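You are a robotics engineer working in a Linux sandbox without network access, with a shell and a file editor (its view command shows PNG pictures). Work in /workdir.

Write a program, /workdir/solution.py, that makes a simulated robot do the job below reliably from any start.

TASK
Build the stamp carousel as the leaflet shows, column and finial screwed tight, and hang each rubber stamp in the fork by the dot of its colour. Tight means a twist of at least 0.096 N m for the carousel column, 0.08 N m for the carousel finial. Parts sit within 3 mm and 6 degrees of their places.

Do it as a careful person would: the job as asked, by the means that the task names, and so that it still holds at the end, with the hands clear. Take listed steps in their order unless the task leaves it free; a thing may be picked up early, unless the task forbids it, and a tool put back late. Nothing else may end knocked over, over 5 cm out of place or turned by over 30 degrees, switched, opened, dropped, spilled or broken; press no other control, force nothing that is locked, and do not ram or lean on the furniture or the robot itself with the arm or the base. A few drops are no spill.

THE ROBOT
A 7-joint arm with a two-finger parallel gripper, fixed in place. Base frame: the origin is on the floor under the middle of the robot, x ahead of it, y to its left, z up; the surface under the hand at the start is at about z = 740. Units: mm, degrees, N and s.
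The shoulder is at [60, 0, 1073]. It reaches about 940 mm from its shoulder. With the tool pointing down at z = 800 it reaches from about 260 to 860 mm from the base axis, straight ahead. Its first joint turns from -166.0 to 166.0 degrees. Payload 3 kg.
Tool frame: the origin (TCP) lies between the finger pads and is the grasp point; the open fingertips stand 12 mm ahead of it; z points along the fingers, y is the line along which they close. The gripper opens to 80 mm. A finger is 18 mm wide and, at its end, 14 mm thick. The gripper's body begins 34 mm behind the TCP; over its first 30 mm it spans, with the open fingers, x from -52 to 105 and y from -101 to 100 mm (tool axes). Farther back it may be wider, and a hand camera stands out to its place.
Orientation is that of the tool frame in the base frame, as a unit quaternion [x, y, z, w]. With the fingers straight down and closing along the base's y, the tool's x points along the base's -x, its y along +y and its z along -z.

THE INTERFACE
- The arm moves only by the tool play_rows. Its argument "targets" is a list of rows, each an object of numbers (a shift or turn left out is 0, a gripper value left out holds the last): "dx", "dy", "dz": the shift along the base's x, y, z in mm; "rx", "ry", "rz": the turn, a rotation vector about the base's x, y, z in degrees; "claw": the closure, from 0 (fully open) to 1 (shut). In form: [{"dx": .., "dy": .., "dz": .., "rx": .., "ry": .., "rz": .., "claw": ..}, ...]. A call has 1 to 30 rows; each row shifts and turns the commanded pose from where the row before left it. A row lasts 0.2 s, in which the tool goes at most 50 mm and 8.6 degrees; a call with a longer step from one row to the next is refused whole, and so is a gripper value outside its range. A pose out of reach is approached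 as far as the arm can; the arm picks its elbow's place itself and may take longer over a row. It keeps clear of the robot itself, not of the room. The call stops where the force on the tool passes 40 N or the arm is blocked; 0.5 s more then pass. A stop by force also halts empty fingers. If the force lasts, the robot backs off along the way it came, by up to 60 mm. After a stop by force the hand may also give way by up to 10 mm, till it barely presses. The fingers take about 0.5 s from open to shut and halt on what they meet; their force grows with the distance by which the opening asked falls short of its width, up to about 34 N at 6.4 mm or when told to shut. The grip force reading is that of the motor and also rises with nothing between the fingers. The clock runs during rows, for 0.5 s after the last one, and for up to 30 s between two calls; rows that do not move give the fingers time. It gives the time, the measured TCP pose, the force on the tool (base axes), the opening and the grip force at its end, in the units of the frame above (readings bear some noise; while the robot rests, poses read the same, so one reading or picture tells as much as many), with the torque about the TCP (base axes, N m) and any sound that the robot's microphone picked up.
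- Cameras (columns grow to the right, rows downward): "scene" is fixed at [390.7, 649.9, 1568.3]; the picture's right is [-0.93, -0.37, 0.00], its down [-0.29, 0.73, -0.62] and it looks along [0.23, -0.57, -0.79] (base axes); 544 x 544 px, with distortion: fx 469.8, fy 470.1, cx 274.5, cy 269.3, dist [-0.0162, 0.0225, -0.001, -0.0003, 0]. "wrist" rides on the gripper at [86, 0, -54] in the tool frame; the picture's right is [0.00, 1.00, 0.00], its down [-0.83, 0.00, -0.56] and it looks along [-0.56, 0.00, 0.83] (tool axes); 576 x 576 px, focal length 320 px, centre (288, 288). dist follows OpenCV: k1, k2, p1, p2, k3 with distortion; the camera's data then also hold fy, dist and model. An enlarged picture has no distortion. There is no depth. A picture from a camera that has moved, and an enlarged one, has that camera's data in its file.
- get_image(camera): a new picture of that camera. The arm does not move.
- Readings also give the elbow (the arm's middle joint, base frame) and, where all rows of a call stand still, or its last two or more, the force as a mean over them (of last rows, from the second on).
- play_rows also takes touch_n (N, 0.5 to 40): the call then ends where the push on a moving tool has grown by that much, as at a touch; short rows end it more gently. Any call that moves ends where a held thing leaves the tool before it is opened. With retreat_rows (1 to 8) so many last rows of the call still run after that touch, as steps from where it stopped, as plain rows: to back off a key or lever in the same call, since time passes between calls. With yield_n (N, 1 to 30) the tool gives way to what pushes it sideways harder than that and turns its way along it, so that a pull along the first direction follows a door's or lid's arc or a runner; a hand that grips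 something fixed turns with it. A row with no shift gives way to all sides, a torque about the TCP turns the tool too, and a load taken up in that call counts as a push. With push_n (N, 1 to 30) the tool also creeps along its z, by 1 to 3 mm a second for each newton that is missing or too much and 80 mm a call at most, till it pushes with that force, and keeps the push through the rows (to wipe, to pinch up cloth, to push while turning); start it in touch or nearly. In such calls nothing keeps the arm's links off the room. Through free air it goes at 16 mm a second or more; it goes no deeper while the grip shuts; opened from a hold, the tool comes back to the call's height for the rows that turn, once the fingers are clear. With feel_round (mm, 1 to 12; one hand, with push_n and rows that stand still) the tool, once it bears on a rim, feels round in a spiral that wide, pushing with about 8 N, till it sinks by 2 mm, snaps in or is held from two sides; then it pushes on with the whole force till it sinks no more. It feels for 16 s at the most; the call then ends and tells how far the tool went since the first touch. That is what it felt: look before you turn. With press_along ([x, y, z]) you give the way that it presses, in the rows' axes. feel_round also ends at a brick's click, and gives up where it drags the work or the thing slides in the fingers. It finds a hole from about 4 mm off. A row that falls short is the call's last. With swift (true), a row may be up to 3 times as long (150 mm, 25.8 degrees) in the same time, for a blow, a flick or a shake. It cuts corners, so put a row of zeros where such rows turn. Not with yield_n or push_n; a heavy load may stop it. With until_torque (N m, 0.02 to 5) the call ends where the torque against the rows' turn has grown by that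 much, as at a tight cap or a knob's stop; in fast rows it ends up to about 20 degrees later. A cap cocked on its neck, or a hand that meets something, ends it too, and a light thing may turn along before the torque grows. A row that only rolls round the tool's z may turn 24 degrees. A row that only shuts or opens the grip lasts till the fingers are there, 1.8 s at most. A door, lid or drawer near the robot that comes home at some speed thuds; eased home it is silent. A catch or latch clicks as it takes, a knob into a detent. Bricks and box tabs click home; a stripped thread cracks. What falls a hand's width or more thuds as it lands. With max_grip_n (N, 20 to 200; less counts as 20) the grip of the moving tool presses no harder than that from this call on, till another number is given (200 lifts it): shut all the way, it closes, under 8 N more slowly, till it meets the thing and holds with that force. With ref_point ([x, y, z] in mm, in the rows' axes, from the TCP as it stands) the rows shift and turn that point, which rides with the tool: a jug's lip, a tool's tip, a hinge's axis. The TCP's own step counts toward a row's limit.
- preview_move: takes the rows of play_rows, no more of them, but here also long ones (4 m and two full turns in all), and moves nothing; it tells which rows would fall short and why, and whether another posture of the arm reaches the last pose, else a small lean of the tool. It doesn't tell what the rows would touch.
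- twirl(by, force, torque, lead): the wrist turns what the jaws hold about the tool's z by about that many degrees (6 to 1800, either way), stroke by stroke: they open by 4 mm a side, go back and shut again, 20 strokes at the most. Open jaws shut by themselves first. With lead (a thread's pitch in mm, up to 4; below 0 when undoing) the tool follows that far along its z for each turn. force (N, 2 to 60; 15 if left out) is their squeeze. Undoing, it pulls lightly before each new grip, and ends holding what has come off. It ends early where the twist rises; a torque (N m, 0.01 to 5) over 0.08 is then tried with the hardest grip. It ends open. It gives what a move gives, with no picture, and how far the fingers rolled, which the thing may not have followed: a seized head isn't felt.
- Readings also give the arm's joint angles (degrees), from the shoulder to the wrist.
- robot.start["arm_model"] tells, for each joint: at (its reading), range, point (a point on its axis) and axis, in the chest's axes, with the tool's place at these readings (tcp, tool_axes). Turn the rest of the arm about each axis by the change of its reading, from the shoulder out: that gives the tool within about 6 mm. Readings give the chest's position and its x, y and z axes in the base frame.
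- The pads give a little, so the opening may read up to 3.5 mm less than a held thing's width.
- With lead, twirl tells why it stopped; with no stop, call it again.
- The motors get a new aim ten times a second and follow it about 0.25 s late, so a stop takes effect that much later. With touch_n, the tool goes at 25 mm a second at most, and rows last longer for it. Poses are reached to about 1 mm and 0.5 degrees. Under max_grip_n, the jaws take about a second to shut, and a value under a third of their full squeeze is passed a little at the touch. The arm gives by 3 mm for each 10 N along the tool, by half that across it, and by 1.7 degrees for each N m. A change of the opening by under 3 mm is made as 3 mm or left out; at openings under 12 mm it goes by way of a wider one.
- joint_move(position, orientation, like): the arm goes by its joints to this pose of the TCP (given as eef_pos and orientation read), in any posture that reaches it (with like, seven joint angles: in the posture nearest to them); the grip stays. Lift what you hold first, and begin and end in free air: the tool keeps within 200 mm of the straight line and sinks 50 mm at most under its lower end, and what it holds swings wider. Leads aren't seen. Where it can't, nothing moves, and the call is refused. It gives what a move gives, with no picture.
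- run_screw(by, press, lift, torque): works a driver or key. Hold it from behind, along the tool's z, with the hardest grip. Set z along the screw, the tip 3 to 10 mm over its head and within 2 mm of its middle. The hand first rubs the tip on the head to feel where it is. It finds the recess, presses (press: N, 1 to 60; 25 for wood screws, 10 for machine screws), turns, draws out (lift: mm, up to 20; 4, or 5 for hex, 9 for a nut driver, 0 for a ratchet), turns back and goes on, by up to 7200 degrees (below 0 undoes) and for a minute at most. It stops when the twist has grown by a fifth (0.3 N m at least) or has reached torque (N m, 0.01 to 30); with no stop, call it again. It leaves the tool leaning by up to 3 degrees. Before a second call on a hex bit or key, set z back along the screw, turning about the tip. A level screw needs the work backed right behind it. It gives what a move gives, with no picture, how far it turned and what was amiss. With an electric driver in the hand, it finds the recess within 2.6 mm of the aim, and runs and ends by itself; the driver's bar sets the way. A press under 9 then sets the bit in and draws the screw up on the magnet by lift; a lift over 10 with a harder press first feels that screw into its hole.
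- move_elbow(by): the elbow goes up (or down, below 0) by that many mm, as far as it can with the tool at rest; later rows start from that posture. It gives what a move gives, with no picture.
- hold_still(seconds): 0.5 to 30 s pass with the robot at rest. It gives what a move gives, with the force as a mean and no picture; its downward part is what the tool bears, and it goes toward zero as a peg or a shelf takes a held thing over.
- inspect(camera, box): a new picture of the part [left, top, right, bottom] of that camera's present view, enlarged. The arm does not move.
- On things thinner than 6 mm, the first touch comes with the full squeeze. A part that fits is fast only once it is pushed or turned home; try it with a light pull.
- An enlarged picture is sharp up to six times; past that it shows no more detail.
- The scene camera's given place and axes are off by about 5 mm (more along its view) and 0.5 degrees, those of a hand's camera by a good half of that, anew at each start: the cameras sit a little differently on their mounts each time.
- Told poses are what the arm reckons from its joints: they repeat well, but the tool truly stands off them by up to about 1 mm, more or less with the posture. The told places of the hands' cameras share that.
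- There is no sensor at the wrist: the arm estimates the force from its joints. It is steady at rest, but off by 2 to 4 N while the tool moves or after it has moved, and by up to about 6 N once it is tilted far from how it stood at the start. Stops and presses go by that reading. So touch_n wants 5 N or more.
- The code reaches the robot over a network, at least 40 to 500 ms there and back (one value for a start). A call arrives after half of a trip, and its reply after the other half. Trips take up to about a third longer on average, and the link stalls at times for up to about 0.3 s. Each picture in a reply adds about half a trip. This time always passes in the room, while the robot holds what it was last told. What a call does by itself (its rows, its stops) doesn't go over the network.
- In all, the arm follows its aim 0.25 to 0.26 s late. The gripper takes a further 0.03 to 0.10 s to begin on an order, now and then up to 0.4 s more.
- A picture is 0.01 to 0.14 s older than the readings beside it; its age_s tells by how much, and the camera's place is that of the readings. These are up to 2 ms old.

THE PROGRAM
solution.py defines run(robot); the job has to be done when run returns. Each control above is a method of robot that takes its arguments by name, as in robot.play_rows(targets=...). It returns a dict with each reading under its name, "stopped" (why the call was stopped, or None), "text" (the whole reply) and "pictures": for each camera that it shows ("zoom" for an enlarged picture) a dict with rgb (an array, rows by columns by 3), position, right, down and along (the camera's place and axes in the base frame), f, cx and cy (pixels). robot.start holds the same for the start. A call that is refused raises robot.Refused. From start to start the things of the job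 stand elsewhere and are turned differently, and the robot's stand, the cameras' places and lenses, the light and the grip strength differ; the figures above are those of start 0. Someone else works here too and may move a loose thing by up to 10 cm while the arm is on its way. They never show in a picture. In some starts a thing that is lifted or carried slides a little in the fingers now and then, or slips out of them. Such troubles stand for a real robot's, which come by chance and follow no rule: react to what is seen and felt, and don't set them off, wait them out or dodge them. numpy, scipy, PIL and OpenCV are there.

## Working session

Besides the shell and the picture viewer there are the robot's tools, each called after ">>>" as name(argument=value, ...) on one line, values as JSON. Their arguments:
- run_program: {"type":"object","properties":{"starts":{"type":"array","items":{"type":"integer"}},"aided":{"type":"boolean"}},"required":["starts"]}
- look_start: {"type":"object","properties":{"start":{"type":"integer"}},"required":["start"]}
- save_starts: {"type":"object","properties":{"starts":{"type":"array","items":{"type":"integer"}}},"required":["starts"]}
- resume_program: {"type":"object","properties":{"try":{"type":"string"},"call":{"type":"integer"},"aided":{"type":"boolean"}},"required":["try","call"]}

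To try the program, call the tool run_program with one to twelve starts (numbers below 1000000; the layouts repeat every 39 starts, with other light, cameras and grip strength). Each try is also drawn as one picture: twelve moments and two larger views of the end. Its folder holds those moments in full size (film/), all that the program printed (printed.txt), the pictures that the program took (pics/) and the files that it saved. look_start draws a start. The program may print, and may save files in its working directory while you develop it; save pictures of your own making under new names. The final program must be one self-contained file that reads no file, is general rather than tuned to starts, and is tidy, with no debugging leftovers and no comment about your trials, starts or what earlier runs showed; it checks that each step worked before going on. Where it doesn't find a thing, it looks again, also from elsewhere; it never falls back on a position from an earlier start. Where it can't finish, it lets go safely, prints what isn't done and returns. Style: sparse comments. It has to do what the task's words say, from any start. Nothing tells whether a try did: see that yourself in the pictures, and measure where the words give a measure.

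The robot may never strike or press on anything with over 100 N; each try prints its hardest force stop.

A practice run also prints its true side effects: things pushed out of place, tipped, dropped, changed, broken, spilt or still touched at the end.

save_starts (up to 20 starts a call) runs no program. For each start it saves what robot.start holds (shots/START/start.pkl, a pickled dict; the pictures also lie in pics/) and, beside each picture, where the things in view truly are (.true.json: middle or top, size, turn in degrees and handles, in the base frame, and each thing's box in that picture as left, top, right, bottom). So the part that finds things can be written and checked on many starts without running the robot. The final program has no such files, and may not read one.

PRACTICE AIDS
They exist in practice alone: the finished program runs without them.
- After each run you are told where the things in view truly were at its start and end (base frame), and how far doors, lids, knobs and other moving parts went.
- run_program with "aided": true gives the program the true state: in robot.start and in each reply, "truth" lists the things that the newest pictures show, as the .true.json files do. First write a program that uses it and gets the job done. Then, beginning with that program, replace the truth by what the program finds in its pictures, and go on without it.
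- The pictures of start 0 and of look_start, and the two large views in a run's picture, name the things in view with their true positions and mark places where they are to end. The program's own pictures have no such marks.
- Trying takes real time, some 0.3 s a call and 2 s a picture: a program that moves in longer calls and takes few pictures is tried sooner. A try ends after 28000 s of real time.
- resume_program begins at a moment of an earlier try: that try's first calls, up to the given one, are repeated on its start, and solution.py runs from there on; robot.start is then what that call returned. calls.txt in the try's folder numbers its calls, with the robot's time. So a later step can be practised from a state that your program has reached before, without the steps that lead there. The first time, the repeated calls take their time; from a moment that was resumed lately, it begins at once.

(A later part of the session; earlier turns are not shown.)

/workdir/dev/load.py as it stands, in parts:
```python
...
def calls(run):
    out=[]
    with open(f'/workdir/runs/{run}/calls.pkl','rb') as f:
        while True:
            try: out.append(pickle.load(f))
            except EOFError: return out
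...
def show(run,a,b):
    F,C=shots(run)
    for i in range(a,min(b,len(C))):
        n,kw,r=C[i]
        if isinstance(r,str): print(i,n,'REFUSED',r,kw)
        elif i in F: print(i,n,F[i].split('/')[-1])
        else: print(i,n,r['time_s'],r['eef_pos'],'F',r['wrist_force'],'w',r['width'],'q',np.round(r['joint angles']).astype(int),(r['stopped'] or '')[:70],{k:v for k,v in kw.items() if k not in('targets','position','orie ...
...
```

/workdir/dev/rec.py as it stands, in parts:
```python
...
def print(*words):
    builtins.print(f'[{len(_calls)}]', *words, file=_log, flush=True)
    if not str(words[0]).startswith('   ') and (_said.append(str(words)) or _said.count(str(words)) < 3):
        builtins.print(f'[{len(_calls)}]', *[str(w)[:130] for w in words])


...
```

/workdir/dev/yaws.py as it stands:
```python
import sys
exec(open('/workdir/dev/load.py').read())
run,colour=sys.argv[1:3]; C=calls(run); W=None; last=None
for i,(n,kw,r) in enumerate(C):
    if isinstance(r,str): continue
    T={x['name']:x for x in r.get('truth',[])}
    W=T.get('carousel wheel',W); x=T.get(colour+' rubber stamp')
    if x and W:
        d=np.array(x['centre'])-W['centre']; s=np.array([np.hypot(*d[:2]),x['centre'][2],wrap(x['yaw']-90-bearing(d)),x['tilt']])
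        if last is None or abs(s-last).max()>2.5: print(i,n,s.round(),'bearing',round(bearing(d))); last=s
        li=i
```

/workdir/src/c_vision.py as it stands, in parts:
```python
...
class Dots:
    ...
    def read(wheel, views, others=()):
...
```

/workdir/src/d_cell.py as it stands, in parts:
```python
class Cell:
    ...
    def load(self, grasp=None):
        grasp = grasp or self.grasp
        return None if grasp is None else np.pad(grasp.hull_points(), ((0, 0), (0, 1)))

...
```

View /tmp/m.png

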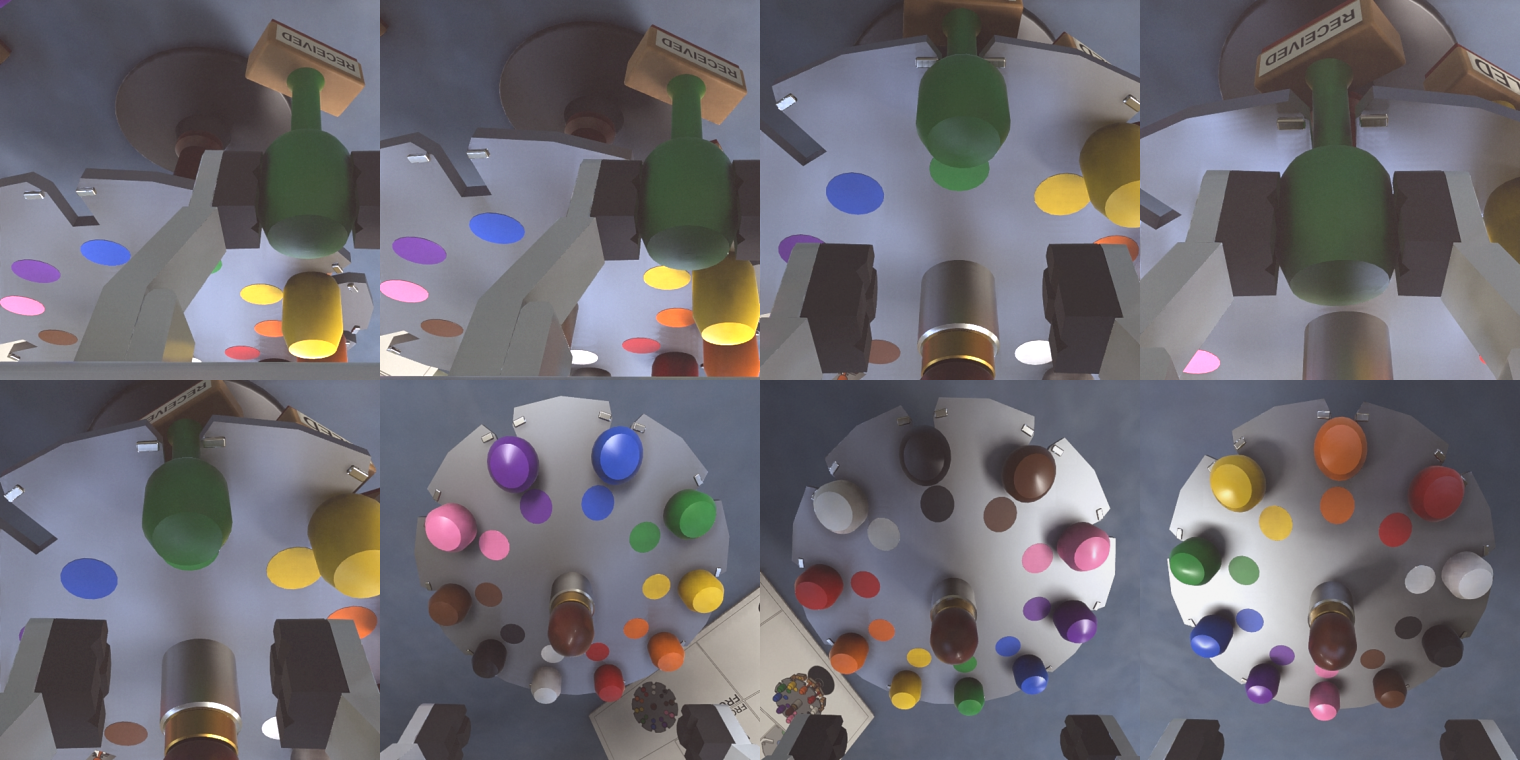

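```bash
cd /workdir; export OMP_NUM_THREADS=1; sed -n '/^\[455\]/,/^\[640\]/p' runs/019_start7/log.txt | grep -v "propped\|look wheel" | cut -c1-150 | head -42; python3 - <<'E'
exec(open('/workdir/dev/load.py').read())
show('019_start7',592,599)
C=calls('019_start7'); print(C[597][2]['stopped'])
print({t['name'].split()[0][:3]+t['name'].split()[1][:3]:(t['centre'],t['tilt']) for k in range(585,598) if not isinstance(C[k][2],str) for t in C[k][2].get('truth',[])})
E
```

```text
[455]    refused joint_move injected
[455] DROP white stamp [525.  43. 899.] r 179
[456] Trying again: the white stamp slipped out of the fingers
[475]    locate white stamp [993.96 397.07 739.82] [ 0. -0.  1.]
[475]    fetch white stamp [993.96 397.07 739.82] [ 0. -0.  1.] None
[475]    relay white stamp False
[475] Trying again: the white stamp cannot be got at
[487]    astray white stamp 0.006312734644177934 0.14756099322193866
[496]    locate white stamp [564.47 331.55 739.82] [-0. -0.  1.]
[496]    fetch white stamp [564.47 331.55 739.82] [-0. -0.  1.] None
[496]    relay white stamp Grip(spin=-120, lean=-32, slant=0)
[501]    refind white stamp 0.0 0.05 [561.81 339.55 739.82] [-2.67  8.    0.  ]
[511]    locate white stamp None [-0. -0.  1.]
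[529]    locate white stamp [543.74   0.88 748.08] [-0.34 -0.94  0.07]
[532]    fetch white stamp [543.74   0.88 748.08] [-0.34 -0.94  0.07] None
[532]    relay white stamp None
[532]    relay green stamp Grip(spin=0, lean=0, slant=0)
[536]    refind green stamp 0.95 0.81 [563.12 -67.05 739.82] [-0.5   0.23  0.  ]
[536]    label green stamp 0.28 [0.01 0.44 0.9 ]
[540]    fetch white stamp [543.74   0.88 748.08] [-0.34 -0.94  0.07] None
[540]    relay white stamp None
[540]    relay green stamp Grip(spin=-15, lean=0, slant=0)
[544]    refind green stamp 0.96 0.6 [563.48 -67.26 739.82] [ 0.36 -0.21 -0.  ]
[548]    refind green stamp 0.96 0.34 [562.88 -67.   739.82] [-0.6   0.26 -0.  ]
[550] DROP green stamp [564. -67. 878.] r 271
[551] Trying again: the green stamp slipped out of the fingers
[564]    fetch white stamp [543.74   0.88 748.08] [-0.34 -0.94  0.07] None
[564]    relay white stamp None
[564]    relay yellow stamp Grip(spin=0, lean=0, slant=0)
[568]    refind yellow stamp 0.96 0.79 [465.56  16.3  739.82] [-0.2   0.14 -0.  ]
[568]    label yellow stamp 1.43 [0.01 0.44 0.9 ]
[572]    refind yellow stamp 0.97 0.59 [465.43  16.57 739.82] [-0.13  0.27 -0.  ]
[577]    grasp yellow stamp 0 0.95 [-0.4   0.52 -0.18] [-0.07 -1.05 -0.12]
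[577]    park yellow stamp [337.07 288.5  739.82] [-0. -0.  1.]
[582]    grasp yellow stamp 0 0.92 [-0.36 -0.18  0.11] [-0.1   1.18  4.67]
[591]    fetch white stamp [543.74   0.88 748.08] [-0.34 -0.94  0.07] None
[591]    relay white stamp Grip(spin=180, lean=-30, slant=0)
[596]    refind white stamp 0.91 0.62 [543.66   1.01 747.83] [-0.08  0.13 -0.25]
[596]    label white stamp 1.26 [-0.01  0.83  0.56]
[597] Trying again: a move was cut short: stopped in row 4: the force on the tool passed its limit at 52 N (the readings are from after the stop); the
[611]    fetch white stamp [543.66   1.01 747.83] [-0.34 -0.94  0.08] None
[611]    relay white stamp Grip(spin=180, lean=-30, slant=0)
592 play_rows 1231.6 [523.8, 0.4, 969.7] F [-0.1, 0.0, -2.0] w 40.1 q [  3  -2  -3 136   0  54   0]  {}
593 joint_move 1233.4 [524.5, -53.3, 839.7] F [0.9, 1.9, -0.5] w 40.1 q [  1  17   0 134 -39  48 -38]  {}
594 play_rows 1234.6 [524.9, -53.2, 826.2] F [0.0, -0.5, 2.5] w 40.1 q [  1  19   0 134 -40  46 -36]  {}
595 hold_still 1235.7 [524.8, -53.2, 826.2] F [0.1, -0.5, 2.8] w 40.1 q [  1  19   0 134 -40  46 -36]  {'seconds': 0.5}
596 inspect 650_zoom.png
597 play_rows 1237.2 [530.0, -52.9, 825.1] F [0.0, 3.1, 0.8] w 39.8 q [  2  19  -1 134 -42  45 -34] stopped in row 4: the force on the tool passed its limit at 52 N (the  {}
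598 play_rows 1239.4 [528.8, -53.3, 929.5] F [-0.7, 1.2, -2.9] w 40.1 q [  1   6   1 134 -35  56 -43]  {}
stopped in row 4: the force on the tool passed its limit at 52 N (the readings are from after the stop); the commanded pose is now the measured one
{'carwhe': ([611.0, 200.0, 883.0], 0), 'bracol': ([611.0, 200.0, 903.0], 0), 'redrub': ([512.0, -112.0, 776.0], 0), 'orarub': ([615.0, -93.0, 776.0], 0), 'yelrub': ([337.0, 287.0, 776.0], 0), 'grerub': ([562.0, -67.0, 776.0], 0), 'blurub': ([642.0, -11.0, 776.0], 0), 'purrub': ([733.0, 57.0, 776.0], 0), 'pinrub': ([415.0, -175.0, 776.0], 0), 'brorub': ([681.0, -216.0, 776.0], 0), 'blarub': ([529.0, 196.0, 861.0], 0), 'whirub': ([532.0, -32.0, 751.0], 86), 'carcol': ([610.0, 199.0, 844.0], 0), 'carfin': ([610.0, 199.0, 923.0], 0), 'carfoo': ([610.0, 199.0, 761.0], 0), 'carlea': ([940.0, 120.0, 873.0], 0)}
```

```bash
cd /workdir; export OMP_NUM_THREADS=1; sed -n '/^\[78[0-9]\]/,/^\[815\]/p' runs/019_start37/log.txt | grep -v "propped\|look wheel" | cut -c1-150 | head -14; python3 - <<'E'
exec(open('/workdir/dev/load.py').read())
show('019_start37',803,816)
print(calls('019_start37')[809][2]['text'][:500])
show('019_start38',1005,1015)
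print(np.array(calls('019_start37')[0][2]['arm_model']['range']).T)
E
```

```text
[780]    fetch orange stamp [585.52 612.52 740.38] [-0.  0.  1.] Grip(spin=-150, lean=-12, slant=0)
[784]    refind orange stamp 0.96 0.84 [585.35 612.32 740.38] [-0.17 -0.19  0.  ]
[784]    label orange stamp 0.26 [ 0.19 -0.3   0.94]
[788]    refind orange stamp 0.97 0.59 [585.15 612.05 740.38] [-0.2  -0.27  0.  ]
[793]    grasp orange stamp 0 0.96 [ 0.82 -0.63 -0.25] [1.09 0.14 0.21]
[793]    via [355.68 312.13 740.38] 903.6576893647805
[798]    grasp orange stamp 0 0.94 [-0.64 -0.08 -0.24] [-0.05 -0.06 -0.3 ]
[798]    wheel 0.85 [ 0.11 -0.17 -0.  ] [-0.05 -0.07 -0.  ] [-0.  0.  1.]
[801]    grasp orange stamp 0 0.94 [-0.14  0.01  0.03] [-0.09 -0.3   0.74]
[801]    wheel 0.89 [ 0.05  0.21 -0.07] [-0.13  0.01 -0.05] [-0.  0.  1.]
[806]    grasp orange stamp 0 0.85 [-0.89  0.2   0.34] [-0.29 -0.55 -0.48]
[809] Trying again: a move was cut short: it fell short
[809]    park orange stamp [190.68 420.07 740.38] [0. 0. 1.]
[813] Trying again: a move was cut short: it fell short
803 play_rows 1539.3 [349.3, 556.6, 896.3] F [-0.5, 0.3, -1.1] w 22.9 q [ 64  24  -2 116  17  33 114]  {'touch_n': 8}
804 play_rows 1545.5 [307.7, 573.9, 896.9] F [0.6, -1.1, -1.9] w 22.7 q [133  62 -77 114  78  61 118]  {}
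805 hold_still 1546.6 [307.7, 573.8, 896.9] F [0.4, -1.1, -1.7] w 22.7 q [133  62 -77 114  78  61 118]  {'seconds': 0.5}
806 inspect 867_zoom.png
807 play_rows 1548.1 [307.7, 573.9, 896.9] F [0.4, -1.1, -1.9] w 22.7 q [133  62 -77 114  78  61 118]  {}
808 play_rows 1550.3 [307.7, 573.8, 896.9] F [0.5, -1.0, -1.8] w 22.7 q [133  62 -77 114  78  61 118]  {}
809 play_rows 1552.7 [286.5, 547.9, 896.4] F [1.7, 0.9, -2.1] w 22.7 q [137  55 -75 121  75  54 118]  {'touch_n': 15}
810 play_rows 1554.7 [287.2, 547.6, 880.2] F [-0.8, -0.3, 2.0] w 22.7 q [136  55 -73 120  76  53 118] stopped in row 5: the force on the tool changed by as much as was aske {'touch_n': 7}
811 play_rows 1555.7 [287.1, 547.5, 880.6] F [-1.0, -0.1, 1.6] w 32.8 q [136  55 -73 121  76  53 118]  {}
812 play_rows 1557.1 [287.2, 547.6, 898.1] F [-0.6, 0.1, -4.9] w 32.8 q [137  54 -75 121  74  54 119]  {}
813 play_rows 1558.1 [286.5, 547.7, 900.5] F [-1.4, -1.1, -3.7] w 32.8 q [137  54 -76 121  74  54 119]  {}
814 play_rows 1566.5 [286.6, 547.7, 900.5] F [-1.5, -0.9, -3.8] w 39.6 q [137  54 -76 121  74  54 119]  {}
815 play_rows 1575.7 [286.6, 547.7, 900.5] F [-1.3, -1.0, -3.7] w 39.6 q [137  54 -76 121  74  54 119]  {}
time_s: 1552.7
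eef_pos: [286.5, 547.9, 896.4]
orientation: [0.741, 0.663, 0.085, -0.06]
wrist_force: [1.7, 0.9, -2.1]
wrist_torque: [0.11, 0.48, -0.09]
width: 22.7
finger_force: 39.3
joint angles: [137.1, 54.6, -75.1, 120.7, 74.8, 54.2, 118.3]
elbow: [-84.0, 242.0, 1239.0]
out of reach, approached as far as the arm can: row 9 (row 9: the arm would meet the robot's body; short by 5.0 mm and 0.0 degrees)
joints allow a turn about the tool's z of: [0.0, -360.0]
chest position: [-0.0, -0.1, 1072.9]

1005 play_rows 1981.2 [534.4, 476.6, 895.9] F [0.8, -0.1, 0.7] w 23.1 q [42 33  1 98 14 50 78]  {'touch_n': 8}
1006 play_rows 1988.0 [469.0, 484.7, 895.7] F [0.7, -1.3, 0.6] w 23.1 q [ 63  25 -15 114  25  34 119]  {}
1007 play_rows 1992.9 [439.3, 509.6, 896.7] F [2.0, -0.9, -1.9] w 23.1 q [119  71 -82 111  86  69 119]  {}
1008 hold_still 1994.1 [439.4, 509.4, 896.8] F [2.0, -1.0, -2.0] w 23.1 q [119  71 -82 111  86  69 119]  {'seconds': 0.5}
1009 inspect 1071_zoom.png
1010 play_rows 1995.4 [439.4, 509.5, 896.8] F [2.0, -1.0, -1.9] w 23.1 q [119  71 -82 111  86  69 119]  {}
1011 play_rows 1997.7 [439.6, 510.8, 892.1] F [2.1, -0.6, -1.7] w 23.1 q [119  70 -80 112  87  67 119]  {}
1012 play_rows 1999.0 [439.9, 510.8, 891.9] F [2.2, -0.8, -1.7] w 33.0 q [119  70 -80 112  87  67 119]  {}
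1013 play_rows 1999.9 [439.9, 510.8, 891.9] F [2.2, -0.8, -1.7] w 33.0 q [119  70 -80 112  87  67 119]  {}
1014 play_rows 2008.8 [439.9, 510.8, 891.9] F [2.1, -0.8, -1.7] w 40.0 q [119  70 -80 112  87  67 119]  {}
[[-164.  -99. -164.    6. -164.  -33. -209.]
 [ 164.   99.  164.  174.  164.  179.  119.]]
```

```bash
cd /workdir; export OMP_NUM_THREADS=1; awk '{n=substr($1,2)+0} n>=815 && n<1720' runs/019_start38/log.txt | grep -E "fetch|park|Trying|dragged|stand moved|locate|astray|==|DROP" | awk '{k=$2 $3 $4 $5 $6 $7; if(k!=p)print; p=k}' | cut -c1-135 | head -90
```

```text
[815] Trying again: the red stamp slipped out of the fingers
[834]    locate red stamp [611.84 135.08 749.02] [-0.37 -0.93  0.04]
[834]    fetch red stamp [611.84 135.08 749.02] [-0.37 -0.93  0.04] None
[846] Trying again: the red stamp slipped out of the fingers
[866]    locate red stamp [590.54  70.55 747.82] [-0.9  -0.42  0.07]
[866]    fetch red stamp [590.54  70.55 747.82] [-0.9  -0.42  0.07] None
[887]    park pink stamp [455.99 191.83 739.2 ] [0. 0. 1.]
[889] DROP pink stamp [485. 164. 898.] r 400
[890] Trying again: the pink stamp slipped out of the fingers
[903]    fetch red stamp [590.54  70.55 747.82] [-0.9  -0.42  0.07] None
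[912] Trying again: the fingers did not close on the red stamp
[925]    fetch red stamp [590.54  69.59 749.33] [-0.9  -0.43  0.05] None
[934] Trying again: the fingers did not close on the red stamp
[947]    fetch red stamp [588.1   68.09 748.92] [-0.9  -0.43  0.02] None
[956] Trying again: the fingers did not close on the red stamp
[969]    fetch red stamp [591.06  69.57 750.23] [-0.9  -0.43  0.02] None
[978] Trying again: the fingers did not close on the red stamp
[978]    == orange stamp at 1941.6
[982]    fetch orange stamp [688.91 498.44 739.2 ] [0. 0. 1.] Grip(spin=-150, lean=-12, slant=0)
[1013] Trying again: a move was cut short: it fell short
[1013] Trying again: the stand cannot be looked at
[1013]    == yellow stamp at 1999.9
[1013]    fetch yellow stamp [274.23 337.82 739.2 ] [-0. -0.  1.] Grip(spin=0, lean=0, slant=0)
[1014] Trying again: no clear way leads to the pose
[1014] Trying again: the stand cannot be looked at
[1014]    == green stamp at 2008.8
[1018]    fetch green stamp [577.34 269.44 739.2 ] [-0.  0.  1.] Grip(spin=0, lean=0, slant=0)
[1053]    == blue stamp at 2078.8
[1057]    fetch blue stamp [679.44 401.7  739.2 ] [-0.  0.  1.] Grip(spin=0, lean=0, slant=0)
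[1065]    fetch blue stamp [679.71 400.98 739.2 ] [-0. -0.  1.] Grip(spin=0, lean=0, slant=0)
[1098]    == purple stamp at 2143.0
[1102]    fetch purple stamp [625.14 311.19 739.2 ] [-0.  0.  1.] Grip(spin=0, lean=0, slant=0)
[1136]    == pink stamp at 2197.8
[1146]    locate pink stamp [503.19 121.42 758.67] [ 0.5  -0.85 -0.14]
[1146]    fetch pink stamp [503.19 121.42 758.67] [ 0.5  -0.85 -0.14] None
[1159]    park brown stamp [674.97 177.26 739.2 ] [-0.  0.  1.]
[1173]    fetch pink stamp [503.19 121.42 758.67] [ 0.5  -0.85 -0.14] None
[1186]    park brown stamp [674.97 177.26 739.2 ] [0. 0. 1.]
[1200]    fetch pink stamp [503.19 121.42 758.67] [ 0.5  -0.85 -0.14] None
[1213]    park brown stamp [674.97 177.26 739.2 ] [-0.  0.  1.]
[1227]    fetch pink stamp [503.19 121.42 758.67] [ 0.5  -0.85 -0.14] None
[1240]    park brown stamp [674.97 177.26 739.2 ] [ 0. -0.  1.]
[1254]    fetch pink stamp [503.19 121.42 758.67] [ 0.5  -0.85 -0.14] None
[1267]    park brown stamp [674.97 177.26 739.2 ] [0. 0. 1.]
[1281]    fetch pink stamp [503.19 121.42 758.67] [ 0.5  -0.85 -0.14] None
[1294]    park brown stamp [674.97 177.26 739.2 ] [0. 0. 1.]
[1308]    fetch pink stamp [503.19 121.42 758.67] [ 0.5  -0.85 -0.14] None
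[1321]    park brown stamp [674.97 177.26 739.2 ] [ 0. -0.  1.]
[1335]    fetch pink stamp [503.19 121.42 758.67] [ 0.5  -0.85 -0.14] None
[1348]    park brown stamp [674.97 177.26 739.2 ] [-0. -0.  1.]
[1362]    fetch pink stamp [503.19 121.42 758.67] [ 0.5  -0.85 -0.14] None
[1375]    park brown stamp [674.97 177.26 739.2 ] [ 0. -0.  1.]
[1389]    fetch pink stamp [503.19 121.42 758.67] [ 0.5  -0.85 -0.14] None
[1402]    park brown stamp [674.97 177.26 739.2 ] [ 0. -0.  1.]
[1404] Trying again: the brown stamp slipped out of the fingers
[1417]    fetch pink stamp [503.19 121.42 758.67] [ 0.5  -0.85 -0.14] None
[1431]    stand moved [  90.   -155.88    0.  ] [  90.43 -155.86    5.8 ] [-4.4 -2.8 -4.5] 24.0 None
[1447]    fetch pink stamp [503.19 121.42 758.67] [ 0.5  -0.85 -0.14] None
[1461]    stand moved [ 10.42 -59.09   0.  ] [ 10.49 -58.92   1.1 ] [  1.2  -0.9 -14.2] 24.0 None
[1477]    fetch pink stamp [503.19 121.42 758.67] [ 0.5  -0.85 -0.14] None
[1491]    stand moved [-45.96 -38.57   0.  ] [-45.4  -38.35  -0.  ] [  1.2  -0.6 -15.6] 23.5 None
[1507]    fetch pink stamp [503.19 121.42 758.67] [ 0.5  -0.85 -0.14] None
[1521]    stand moved [45.96 38.57  0.  ] [46.35 38.85  5.5 ] [-0.8 -1.  -0.1] 23.8 None
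[1537]    fetch pink stamp [503.19 121.42 758.67] [ 0.5  -0.85 -0.14] None
[1551]    stand moved [-45.96 -38.57   0.  ] [-45.07 -38.35   0.5 ] [  0.1  -2.  -12.6] 24.2 None
[1567]    fetch pink stamp [503.19 121.42 758.67] [ 0.5  -0.85 -0.14] None
[1581]    stand moved [45.96 38.57  0.  ] [46.25 38.87  0.9 ] [  2.4  -1.7 -12.7] 24.2 None
[1597]    fetch pink stamp [503.19 121.42 758.67] [ 0.5  -0.85 -0.14] None
[1611]    stand moved [-45.96 -38.57   0.  ] [-45.62 -38.86   1.3 ] [  1.6   0.4 -13.3] 24.2 None
[1627]    fetch pink stamp [503.19 121.42 758.67] [ 0.5  -0.85 -0.14] None
[1641]    stand moved [45.96 38.57  0.  ] [45.92 39.13  0.3 ] [  1.4  -0.9 -12.8] 24.2 None
[1657]    fetch pink stamp [503.19 121.42 758.67] [ 0.5  -0.85 -0.14] None
[1671]    stand moved [-45.96 -38.57   0.  ] [-45.84 -38.64  -0.  ] [  2.    0.3 -14.1] 24.0 None
[1687]    fetch pink stamp [503.19 121.42 758.67] [ 0.5  -0.85 -0.14] None
[1701]    stand moved [45.96 38.57  0.  ] [46.44 38.93 -0.3 ] [  1.5  -0.8 -16.5] 24.0 None
[1714] Trying again: the pink stamp cannot be got at
```

```bash
cd /workdir; export OMP_NUM_THREADS=1; grep -E "stand moved|dragged|SOUND" runs/019_start38/log.txt | awk '{n=substr($1,2)+0} n>1700' | grep -E "stopped|dragged|SOUND" | cut -c1-170 | head -12; python3 dev/yaws.py 019_start38 orange | awk '$1>1005' | head -12;  python3 dev/yaws.py 019_start38 purple | awk '$1>1130' | head -8; sed -n '/^\[73[0-9]\]/,/^\[835\]/p' runs/019_start7/log.txt | grep -v "propped\|look wheel" | cut -c1-150 | head -30
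```

```text
[2787]    stand moved [45.96 38.57  0.  ] [44.1  36.68 13.6 ] [ 1.4 -1.1  0.1] 0.0 stopped in row 21: the held thing left the tool; the commanded pose is now the measured
[4137]    stand moved [45.96 38.57  0.  ] [41.02 39.79 27.9 ] [ 3.   0.3 -0.1] 0.0 stopped in row 23: the held thing left the tool; the commanded pose is now the measured
[6717]    stand moved [ 10.42 -59.09   0.  ] [  5.29 -28.22  11.4 ] [4.9 0.4 1.1] 0.0 stopped in row 14: the held thing left the tool; the commanded pose is now the measu
[7160]    stand moved [45.96 38.57  0.  ] [41.   42.05 14.7 ] [ 1.3 -2.1 -5. ] 23.1 stopped in row 30: the force on the tool passed its limit at 40 N (the readings are fr
[8036]    stand moved [-45.96 -38.57   0.  ] [-36.42 -27.29  29.2 ] [ 4.6  0.  -0.4] 0.0 stopped in row 20: the held thing left the tool; the commanded pose is now the me
[10120]    stand moved [-45.96 -38.57   0.  ] [-16.04 -11.54  29.9 ] [ 5.1 -0.7 -0.6] 0.0 stopped in row 14: the held thing left the tool; the commanded pose is now the m
[11731] SOUND heard thud
[12156] SOUND heard thud
[12238] SOUND heard thud
[12903] SOUND heard thud
[14166] SOUND heard thud
1007 play_rows [ 89. 871.   4.   0.] bearing -145
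1011 play_rows [ 87. 866.   4.   1.] bearing -146
1012 play_rows [ 89. 862.   4.   5.] bearing -145
2049 play_rows [ 91. 887.   6.  16.] bearing 80
2051 play_rows [ 94. 862.  24.   7.] bearing 86
2088 play_rows [ 95. 900.  24.  17.] bearing 80
2090 play_rows [ 88. 887.  23.  12.] bearing 79
2091 play_rows [ 84. 861.  13.   0.] bearing 82
2253 play_rows [ 76. 853.   6.  19.] bearing 79
2255 play_rows [ 84. 861. -12.   2.] bearing 73
2450 play_rows [ 83. 861. -15.   0.] bearing 78
2480 play_rows [ 82. 861. -11.   0.] bearing 82
1131 play_rows [ 82. 861.   0.   1.] bearing -147
2049 play_rows [ 74. 855.   1.  12.] bearing -136
2051 play_rows [ 86. 861.  13.   0.] bearing -131
2088 play_rows [ 81. 862.  19.  17.] bearing -142
2090 play_rows [ 83. 864.  16.  12.] bearing -140
2091 play_rows [ 85. 861.   1.   0.] bearing -134
2253 play_rows [ 85. 901.   1.  19.] bearing -142
2255 play_rows [253. 756. -26.  89.] bearing -157
[733]    grasp orange stamp 0 0.96 [-0.1  0.9  0. ] [-0.49 -0.93 -0.23]
[733]    via [487.16  49.3  739.82] 900.563587748352
[736]    refused joint_move injected
[736] DROP orange stamp [497. 107. 896.] r 147
[737] Trying again: the orange stamp slipped out of the fingers
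[757]    locate orange stamp [497.91  50.37 749.29] [-0.3  -0.95  0.05]
[757]    fetch orange stamp [497.91  50.37 749.29] [-0.3  -0.95  0.05] None
[757]    relay orange stamp Grip(spin=0, lean=-37, slant=0)
[762]    refind orange stamp 0.89 0.93 [498.07  49.69 747.95] [ 0.16 -0.68 -1.34]
[762]    label orange stamp -0.12 [0.03 0.99 0.15]
[766] Trying again: the fingers did not close on the orange stamp
[780]    fetch orange stamp [498.07  49.69 747.95] [-0.3  -0.95  0.07] None
[780]    relay orange stamp Grip(spin=0, lean=-37, slant=0)
[785]    refind orange stamp 0.9 0.93 [497.81  50.01 747.74] [-0.26  0.32 -0.21]
[786] Trying again: a move was cut short: stopped in row 6: the force on the tool passed its limit at 40 N (the readings are from after the stop); the
[800]    fetch orange stamp [497.81  50.01 747.74] [-0.3  -0.95  0.07] None
[800]    relay orange stamp Grip(spin=0, lean=-37, slant=0)
[805]    refind orange stamp 0.9 0.94 [497.92  49.77 747.71] [ 0.11 -0.24 -0.02]
[809] Trying again: the fingers did not close on the orange stamp
[823]    fetch orange stamp [497.92  49.77 747.71] [-0.3  -0.95  0.07] None
[823]    relay orange stamp Grip(spin=0, lean=-15, slant=0)
[828]    refind orange stamp 0.87 0.89 [497.85  49.69 747.76] [-0.07 -0.07  0.05]
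[832]    refind orange stamp 0.73 0.82 [497.35  49.42 745.71] [-0.49 -0.28 -2.05]
[837]    grasp orange stamp 0 0.71 [-1.06  0.06  0.88] [-0.17 -0.66 -0.46]
[837]    grasp orange stamp 4 0.71 [-1.82 -0.2   1.89] [-2.49 -1.44 -1.66]
[837]    park orange stamp [ 532.34 -168.39  751.82] [ 0.17 -0.98  0.  ]
[842]    grasp orange stamp 0 0.7 [-0.5  -0.03  0.62] [-0.14 -0.76 -0.05]
[842]    grasp orange stamp 4 0.7 [-0.5  -0.27  0.62] [-2.5  -0.75 -1.3 ]
[858]    locate orange stamp [ 530.49 -164.6   748.75] [ 0.2  -0.98  0.05]
[861]    fetch orange stamp [ 530.49 -164.6   748.75] [ 0.2  -0.98  0.05] None
```

```bash
cd /workdir; ls; wc -l src/*.py dev/*.py; cat dev/mk.sh; cat dev/rec.py; cat dev/inj.py; cat dev/ed.py
```

```text
dev
lay.py
mont.py
pics
runs
shots
solution.py
src
start0
   227 src/a_base.py
   162 src/b_arm.py
   416 src/c_vision.py
   405 src/d_cell.py
   383 src/e_handle.py
   364 src/f_job.py
    63 dev/ba.py
    23 dev/col.py
    20 dev/creep.py
     5 dev/ed.py
    20 dev/exp.py
    49 dev/geo.py
    12 dev/hand.py
    39 dev/inj.py
    89 dev/kin.py
     7 dev/leaf.py
    41 dev/load.py
    92 dev/rec.py
    20 dev/replay.py
   146 dev/see.py
    23 dev/slips.py
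    12 dev/state.py
    15 dev/t_det.py
    24 dev/t_loc.py
    11 dev/yaws.py
  2668 total
#!/bin/bash
# mk.sh [exp file]: dev build with recorder;  mk.sh final: clean build
cd /workdir
if [ "$1" = final ]; then cat src/*.py | grep -v '#D$' > solution.py; else cat src/*.py ${1:+dev/$1} dev/rec.py > solution.py; fi
python3 -m py_compile solution.py && rm -rf __pycache__


import builtins
_log = open('log.txt', 'w')
_calls = []
_said = []


def print(*words):
    builtins.print(f'[{len(_calls)}]', *words, file=_log, flush=True)
    if not str(words[0]).startswith('   ') and (_said.append(str(words)) or _said.count(str(words)) < 3):
        builtins.print(f'[{len(_calls)}]', *[str(w)[:130] for w in words])


class Recorder:
    def __init__(self, robot):
        self.robot, self.start, self.Refused = robot, robot.start, robot.Refused
        self.truth = {t['name']: t for t in robot.start.get('truth', [])}
        self.out = open('calls.pkl', 'wb')
        self.put(('start', {}, robot.start))

    def put(self, item):
        import pickle
        name, kw, r = item
        if isinstance(r, dict):
            r = dict(r)
            if name != 'start':
                r['pictures'] = {c: {k: v for k, v in p.items() if k != 'rgb'} for c, p in r['pictures'].items()}
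                _calls.append(name)
        else:
            _calls.append(name)
        pickle.dump((name, kw, r), self.out); self.out.flush()

    def __getattr__(self, name):
        def call(**kw):
            try:
                r = (inject(self, name, kw) if 'inject' in globals() else None) or getattr(self.robot, name)(**kw)
            except self.robot.Refused as e:
                self.put((name, kw, str(e))); print('   refused', name, e); raise
            self.put((name, kw, r))
            for t in r.get('truth', []): self.truth[t['name']] = t
            for k in r:
                if 'sound' in k or 'hear' in k: print('SOUND', k, r[k])
            return r
        return call


def verdict(T):
    c = np.array(T['carousel finial']['centre'])
    print('V', ' '.join(f"{k.split()[1][:3]} {T[k]['centre'][2]:.0f}/{np.hypot(*(np.array(T[k]['centre']) - c)[:2]):.0f}" for k in
                        ('carousel column', 'carousel wheel', 'brass collar', 'carousel finial') if k in T))
    rows = []
    for colour in PAINTS:
        if colour + ' rubber stamp' not in T: continue
        t = T[colour + ' rubber stamp']; d = np.array(t['centre']) - c
        rows.append((np.hypot(*d[:2]), t['centre'][2], wrap(t['yaw'] - 90 - bearing(d)), t['tilt'], (bearing(d) - T['carousel wheel']['yaw']) % 360 / 36))
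    rows = np.array(rows)
    print('V r %.1f..%.1f z %d..%d yaw %.0f..%.0f tilt %d' % (*rows[:, 0][[rows[:, 0].argmin(), rows[:, 0].argmax()]], rows[:, 1].min(), rows[:, 1].max(), rows[:, 2].min(), rows[:, 2].max(), rows[:, 3].max()),
          'forks', ' '.join('%.1f' % v for v in rows[:, 4]))
    print('   radii', rows[:, 0], rows[:, 2])


np.set_printoptions(precision=2, suppress=True, linewidth=200)
_run = globals().get('run')


def run(robot):
    import time
    rec, t0 = Recorder(robot), time.process_time()
    try:
        (globals().get('experiment') or _run)(rec)
        if rec.truth:
            rec.get_image(camera='scene')
            verdict(rec.truth)
    finally:
        rec.out.close()
        print('cpu', round(time.process_time() - t0), 'calls', len(_calls))


def revive(robot, name):
    import pickle
    S = pickle.load(open(f'/workdir/dev/state_{name}.pkl', 'rb'))
    robot.start = S['start']
    job = Job(robot)
    job.hand.note(robot.hold_still(seconds=0.5))
    for part in job.parts:
        vars(part).update(S['parts'][part.name])
    job.dots = Dots.__new__(Dots); vars(job.dots).update(S['dots']); vars(job.camera).update(S['camera'])
    job.table, job.top, job.undone, job.home = S['table'], S['top'], S['undone'], S['home']
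    if S['held']:
        job.held = next(p for p in job.parts if p.name == S['held']); job.grasp = job.held.at(*S['grasp'])
    return job


_init, _inj = Job.__init__, dict(job=None, part=None, left=None, count=0)
DROP_P, DROP_MAX = 0.4, 6


def _new_init(self, robot):
    _init(self, robot)
    _inj.update(job=self, rng=np.random.default_rng(int(robot.start['pictures']['wrist']['rgb'].astype(np.int64).sum())))


Job.__init__ = _new_init


def inject(rec, name, kw):
    job = _inj['job']
    if job is None: return
    if job.held is not _inj['part']:
        rng = _inj['rng']
        _inj['part'], _inj['left'] = job.held, None
        if job.held and _inj['count'] < DROP_MAX and rng.random() < DROP_P:
            _inj['left'] = rng.uniform(35, 250 + 1.2 * norm(flat(job.hand.p - job.foot.p)))
    if _inj['left'] is None: return
    if name == 'joint_move':
        d = norm(np.array(kw['position']) - job.hand.p)
        if d > _inj['left']: raise rec.robot.Refused('injected')
        _inj['left'] -= d
    elif name == 'play_rows' and 'push_n' not in kw:
        rows = kw['targets']
        for i, row in enumerate(rows):
            _inj['left'] -= norm([row.get(k, 0) for k in ('dx', 'dy', 'dz')])
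            if _inj['left'] < 0:
                _inj['left'], _inj['count'] = None, _inj['count'] + 1
                rows = rows[:i] + [dict(row, claw=max(1 - (job.hand.width + 8) / 80, 0))] + rows[i + 1:i + 3]
                rec.robot.play_rows(**dict(kw, targets=rows))
                r = dict(rec.robot.play_rows(targets=[{}, {}, {}]))
                r['width'], r['stopped'] = 0.0, 'injected slip'
                print('DROP', job.held.name, np.round(r['eef_pos']), 'r', round(norm(flat(r['eef_pos'] - job.foot.p))))
                return r
def sub(f,a,b,n=1):
    s=open(f).read(); assert s.count(a)>=1,(f,a); assert n==0 or s.count(a)==n,(f,a,s.count(a)); open(f,'w').write(s.replace(a,b))
A,B,V,D,H,J=('/workdir/src/'+n+'.py' for n in ('a_base','b_arm','c_vision','d_cell','e_handle','f_job'))
def between(f,a,b,new):
    s=open(f).read(); i=s.index(a); j=s.index(b,i) if b else len(s); open(f,'w').write(s[:i]+new+s[j:])
```

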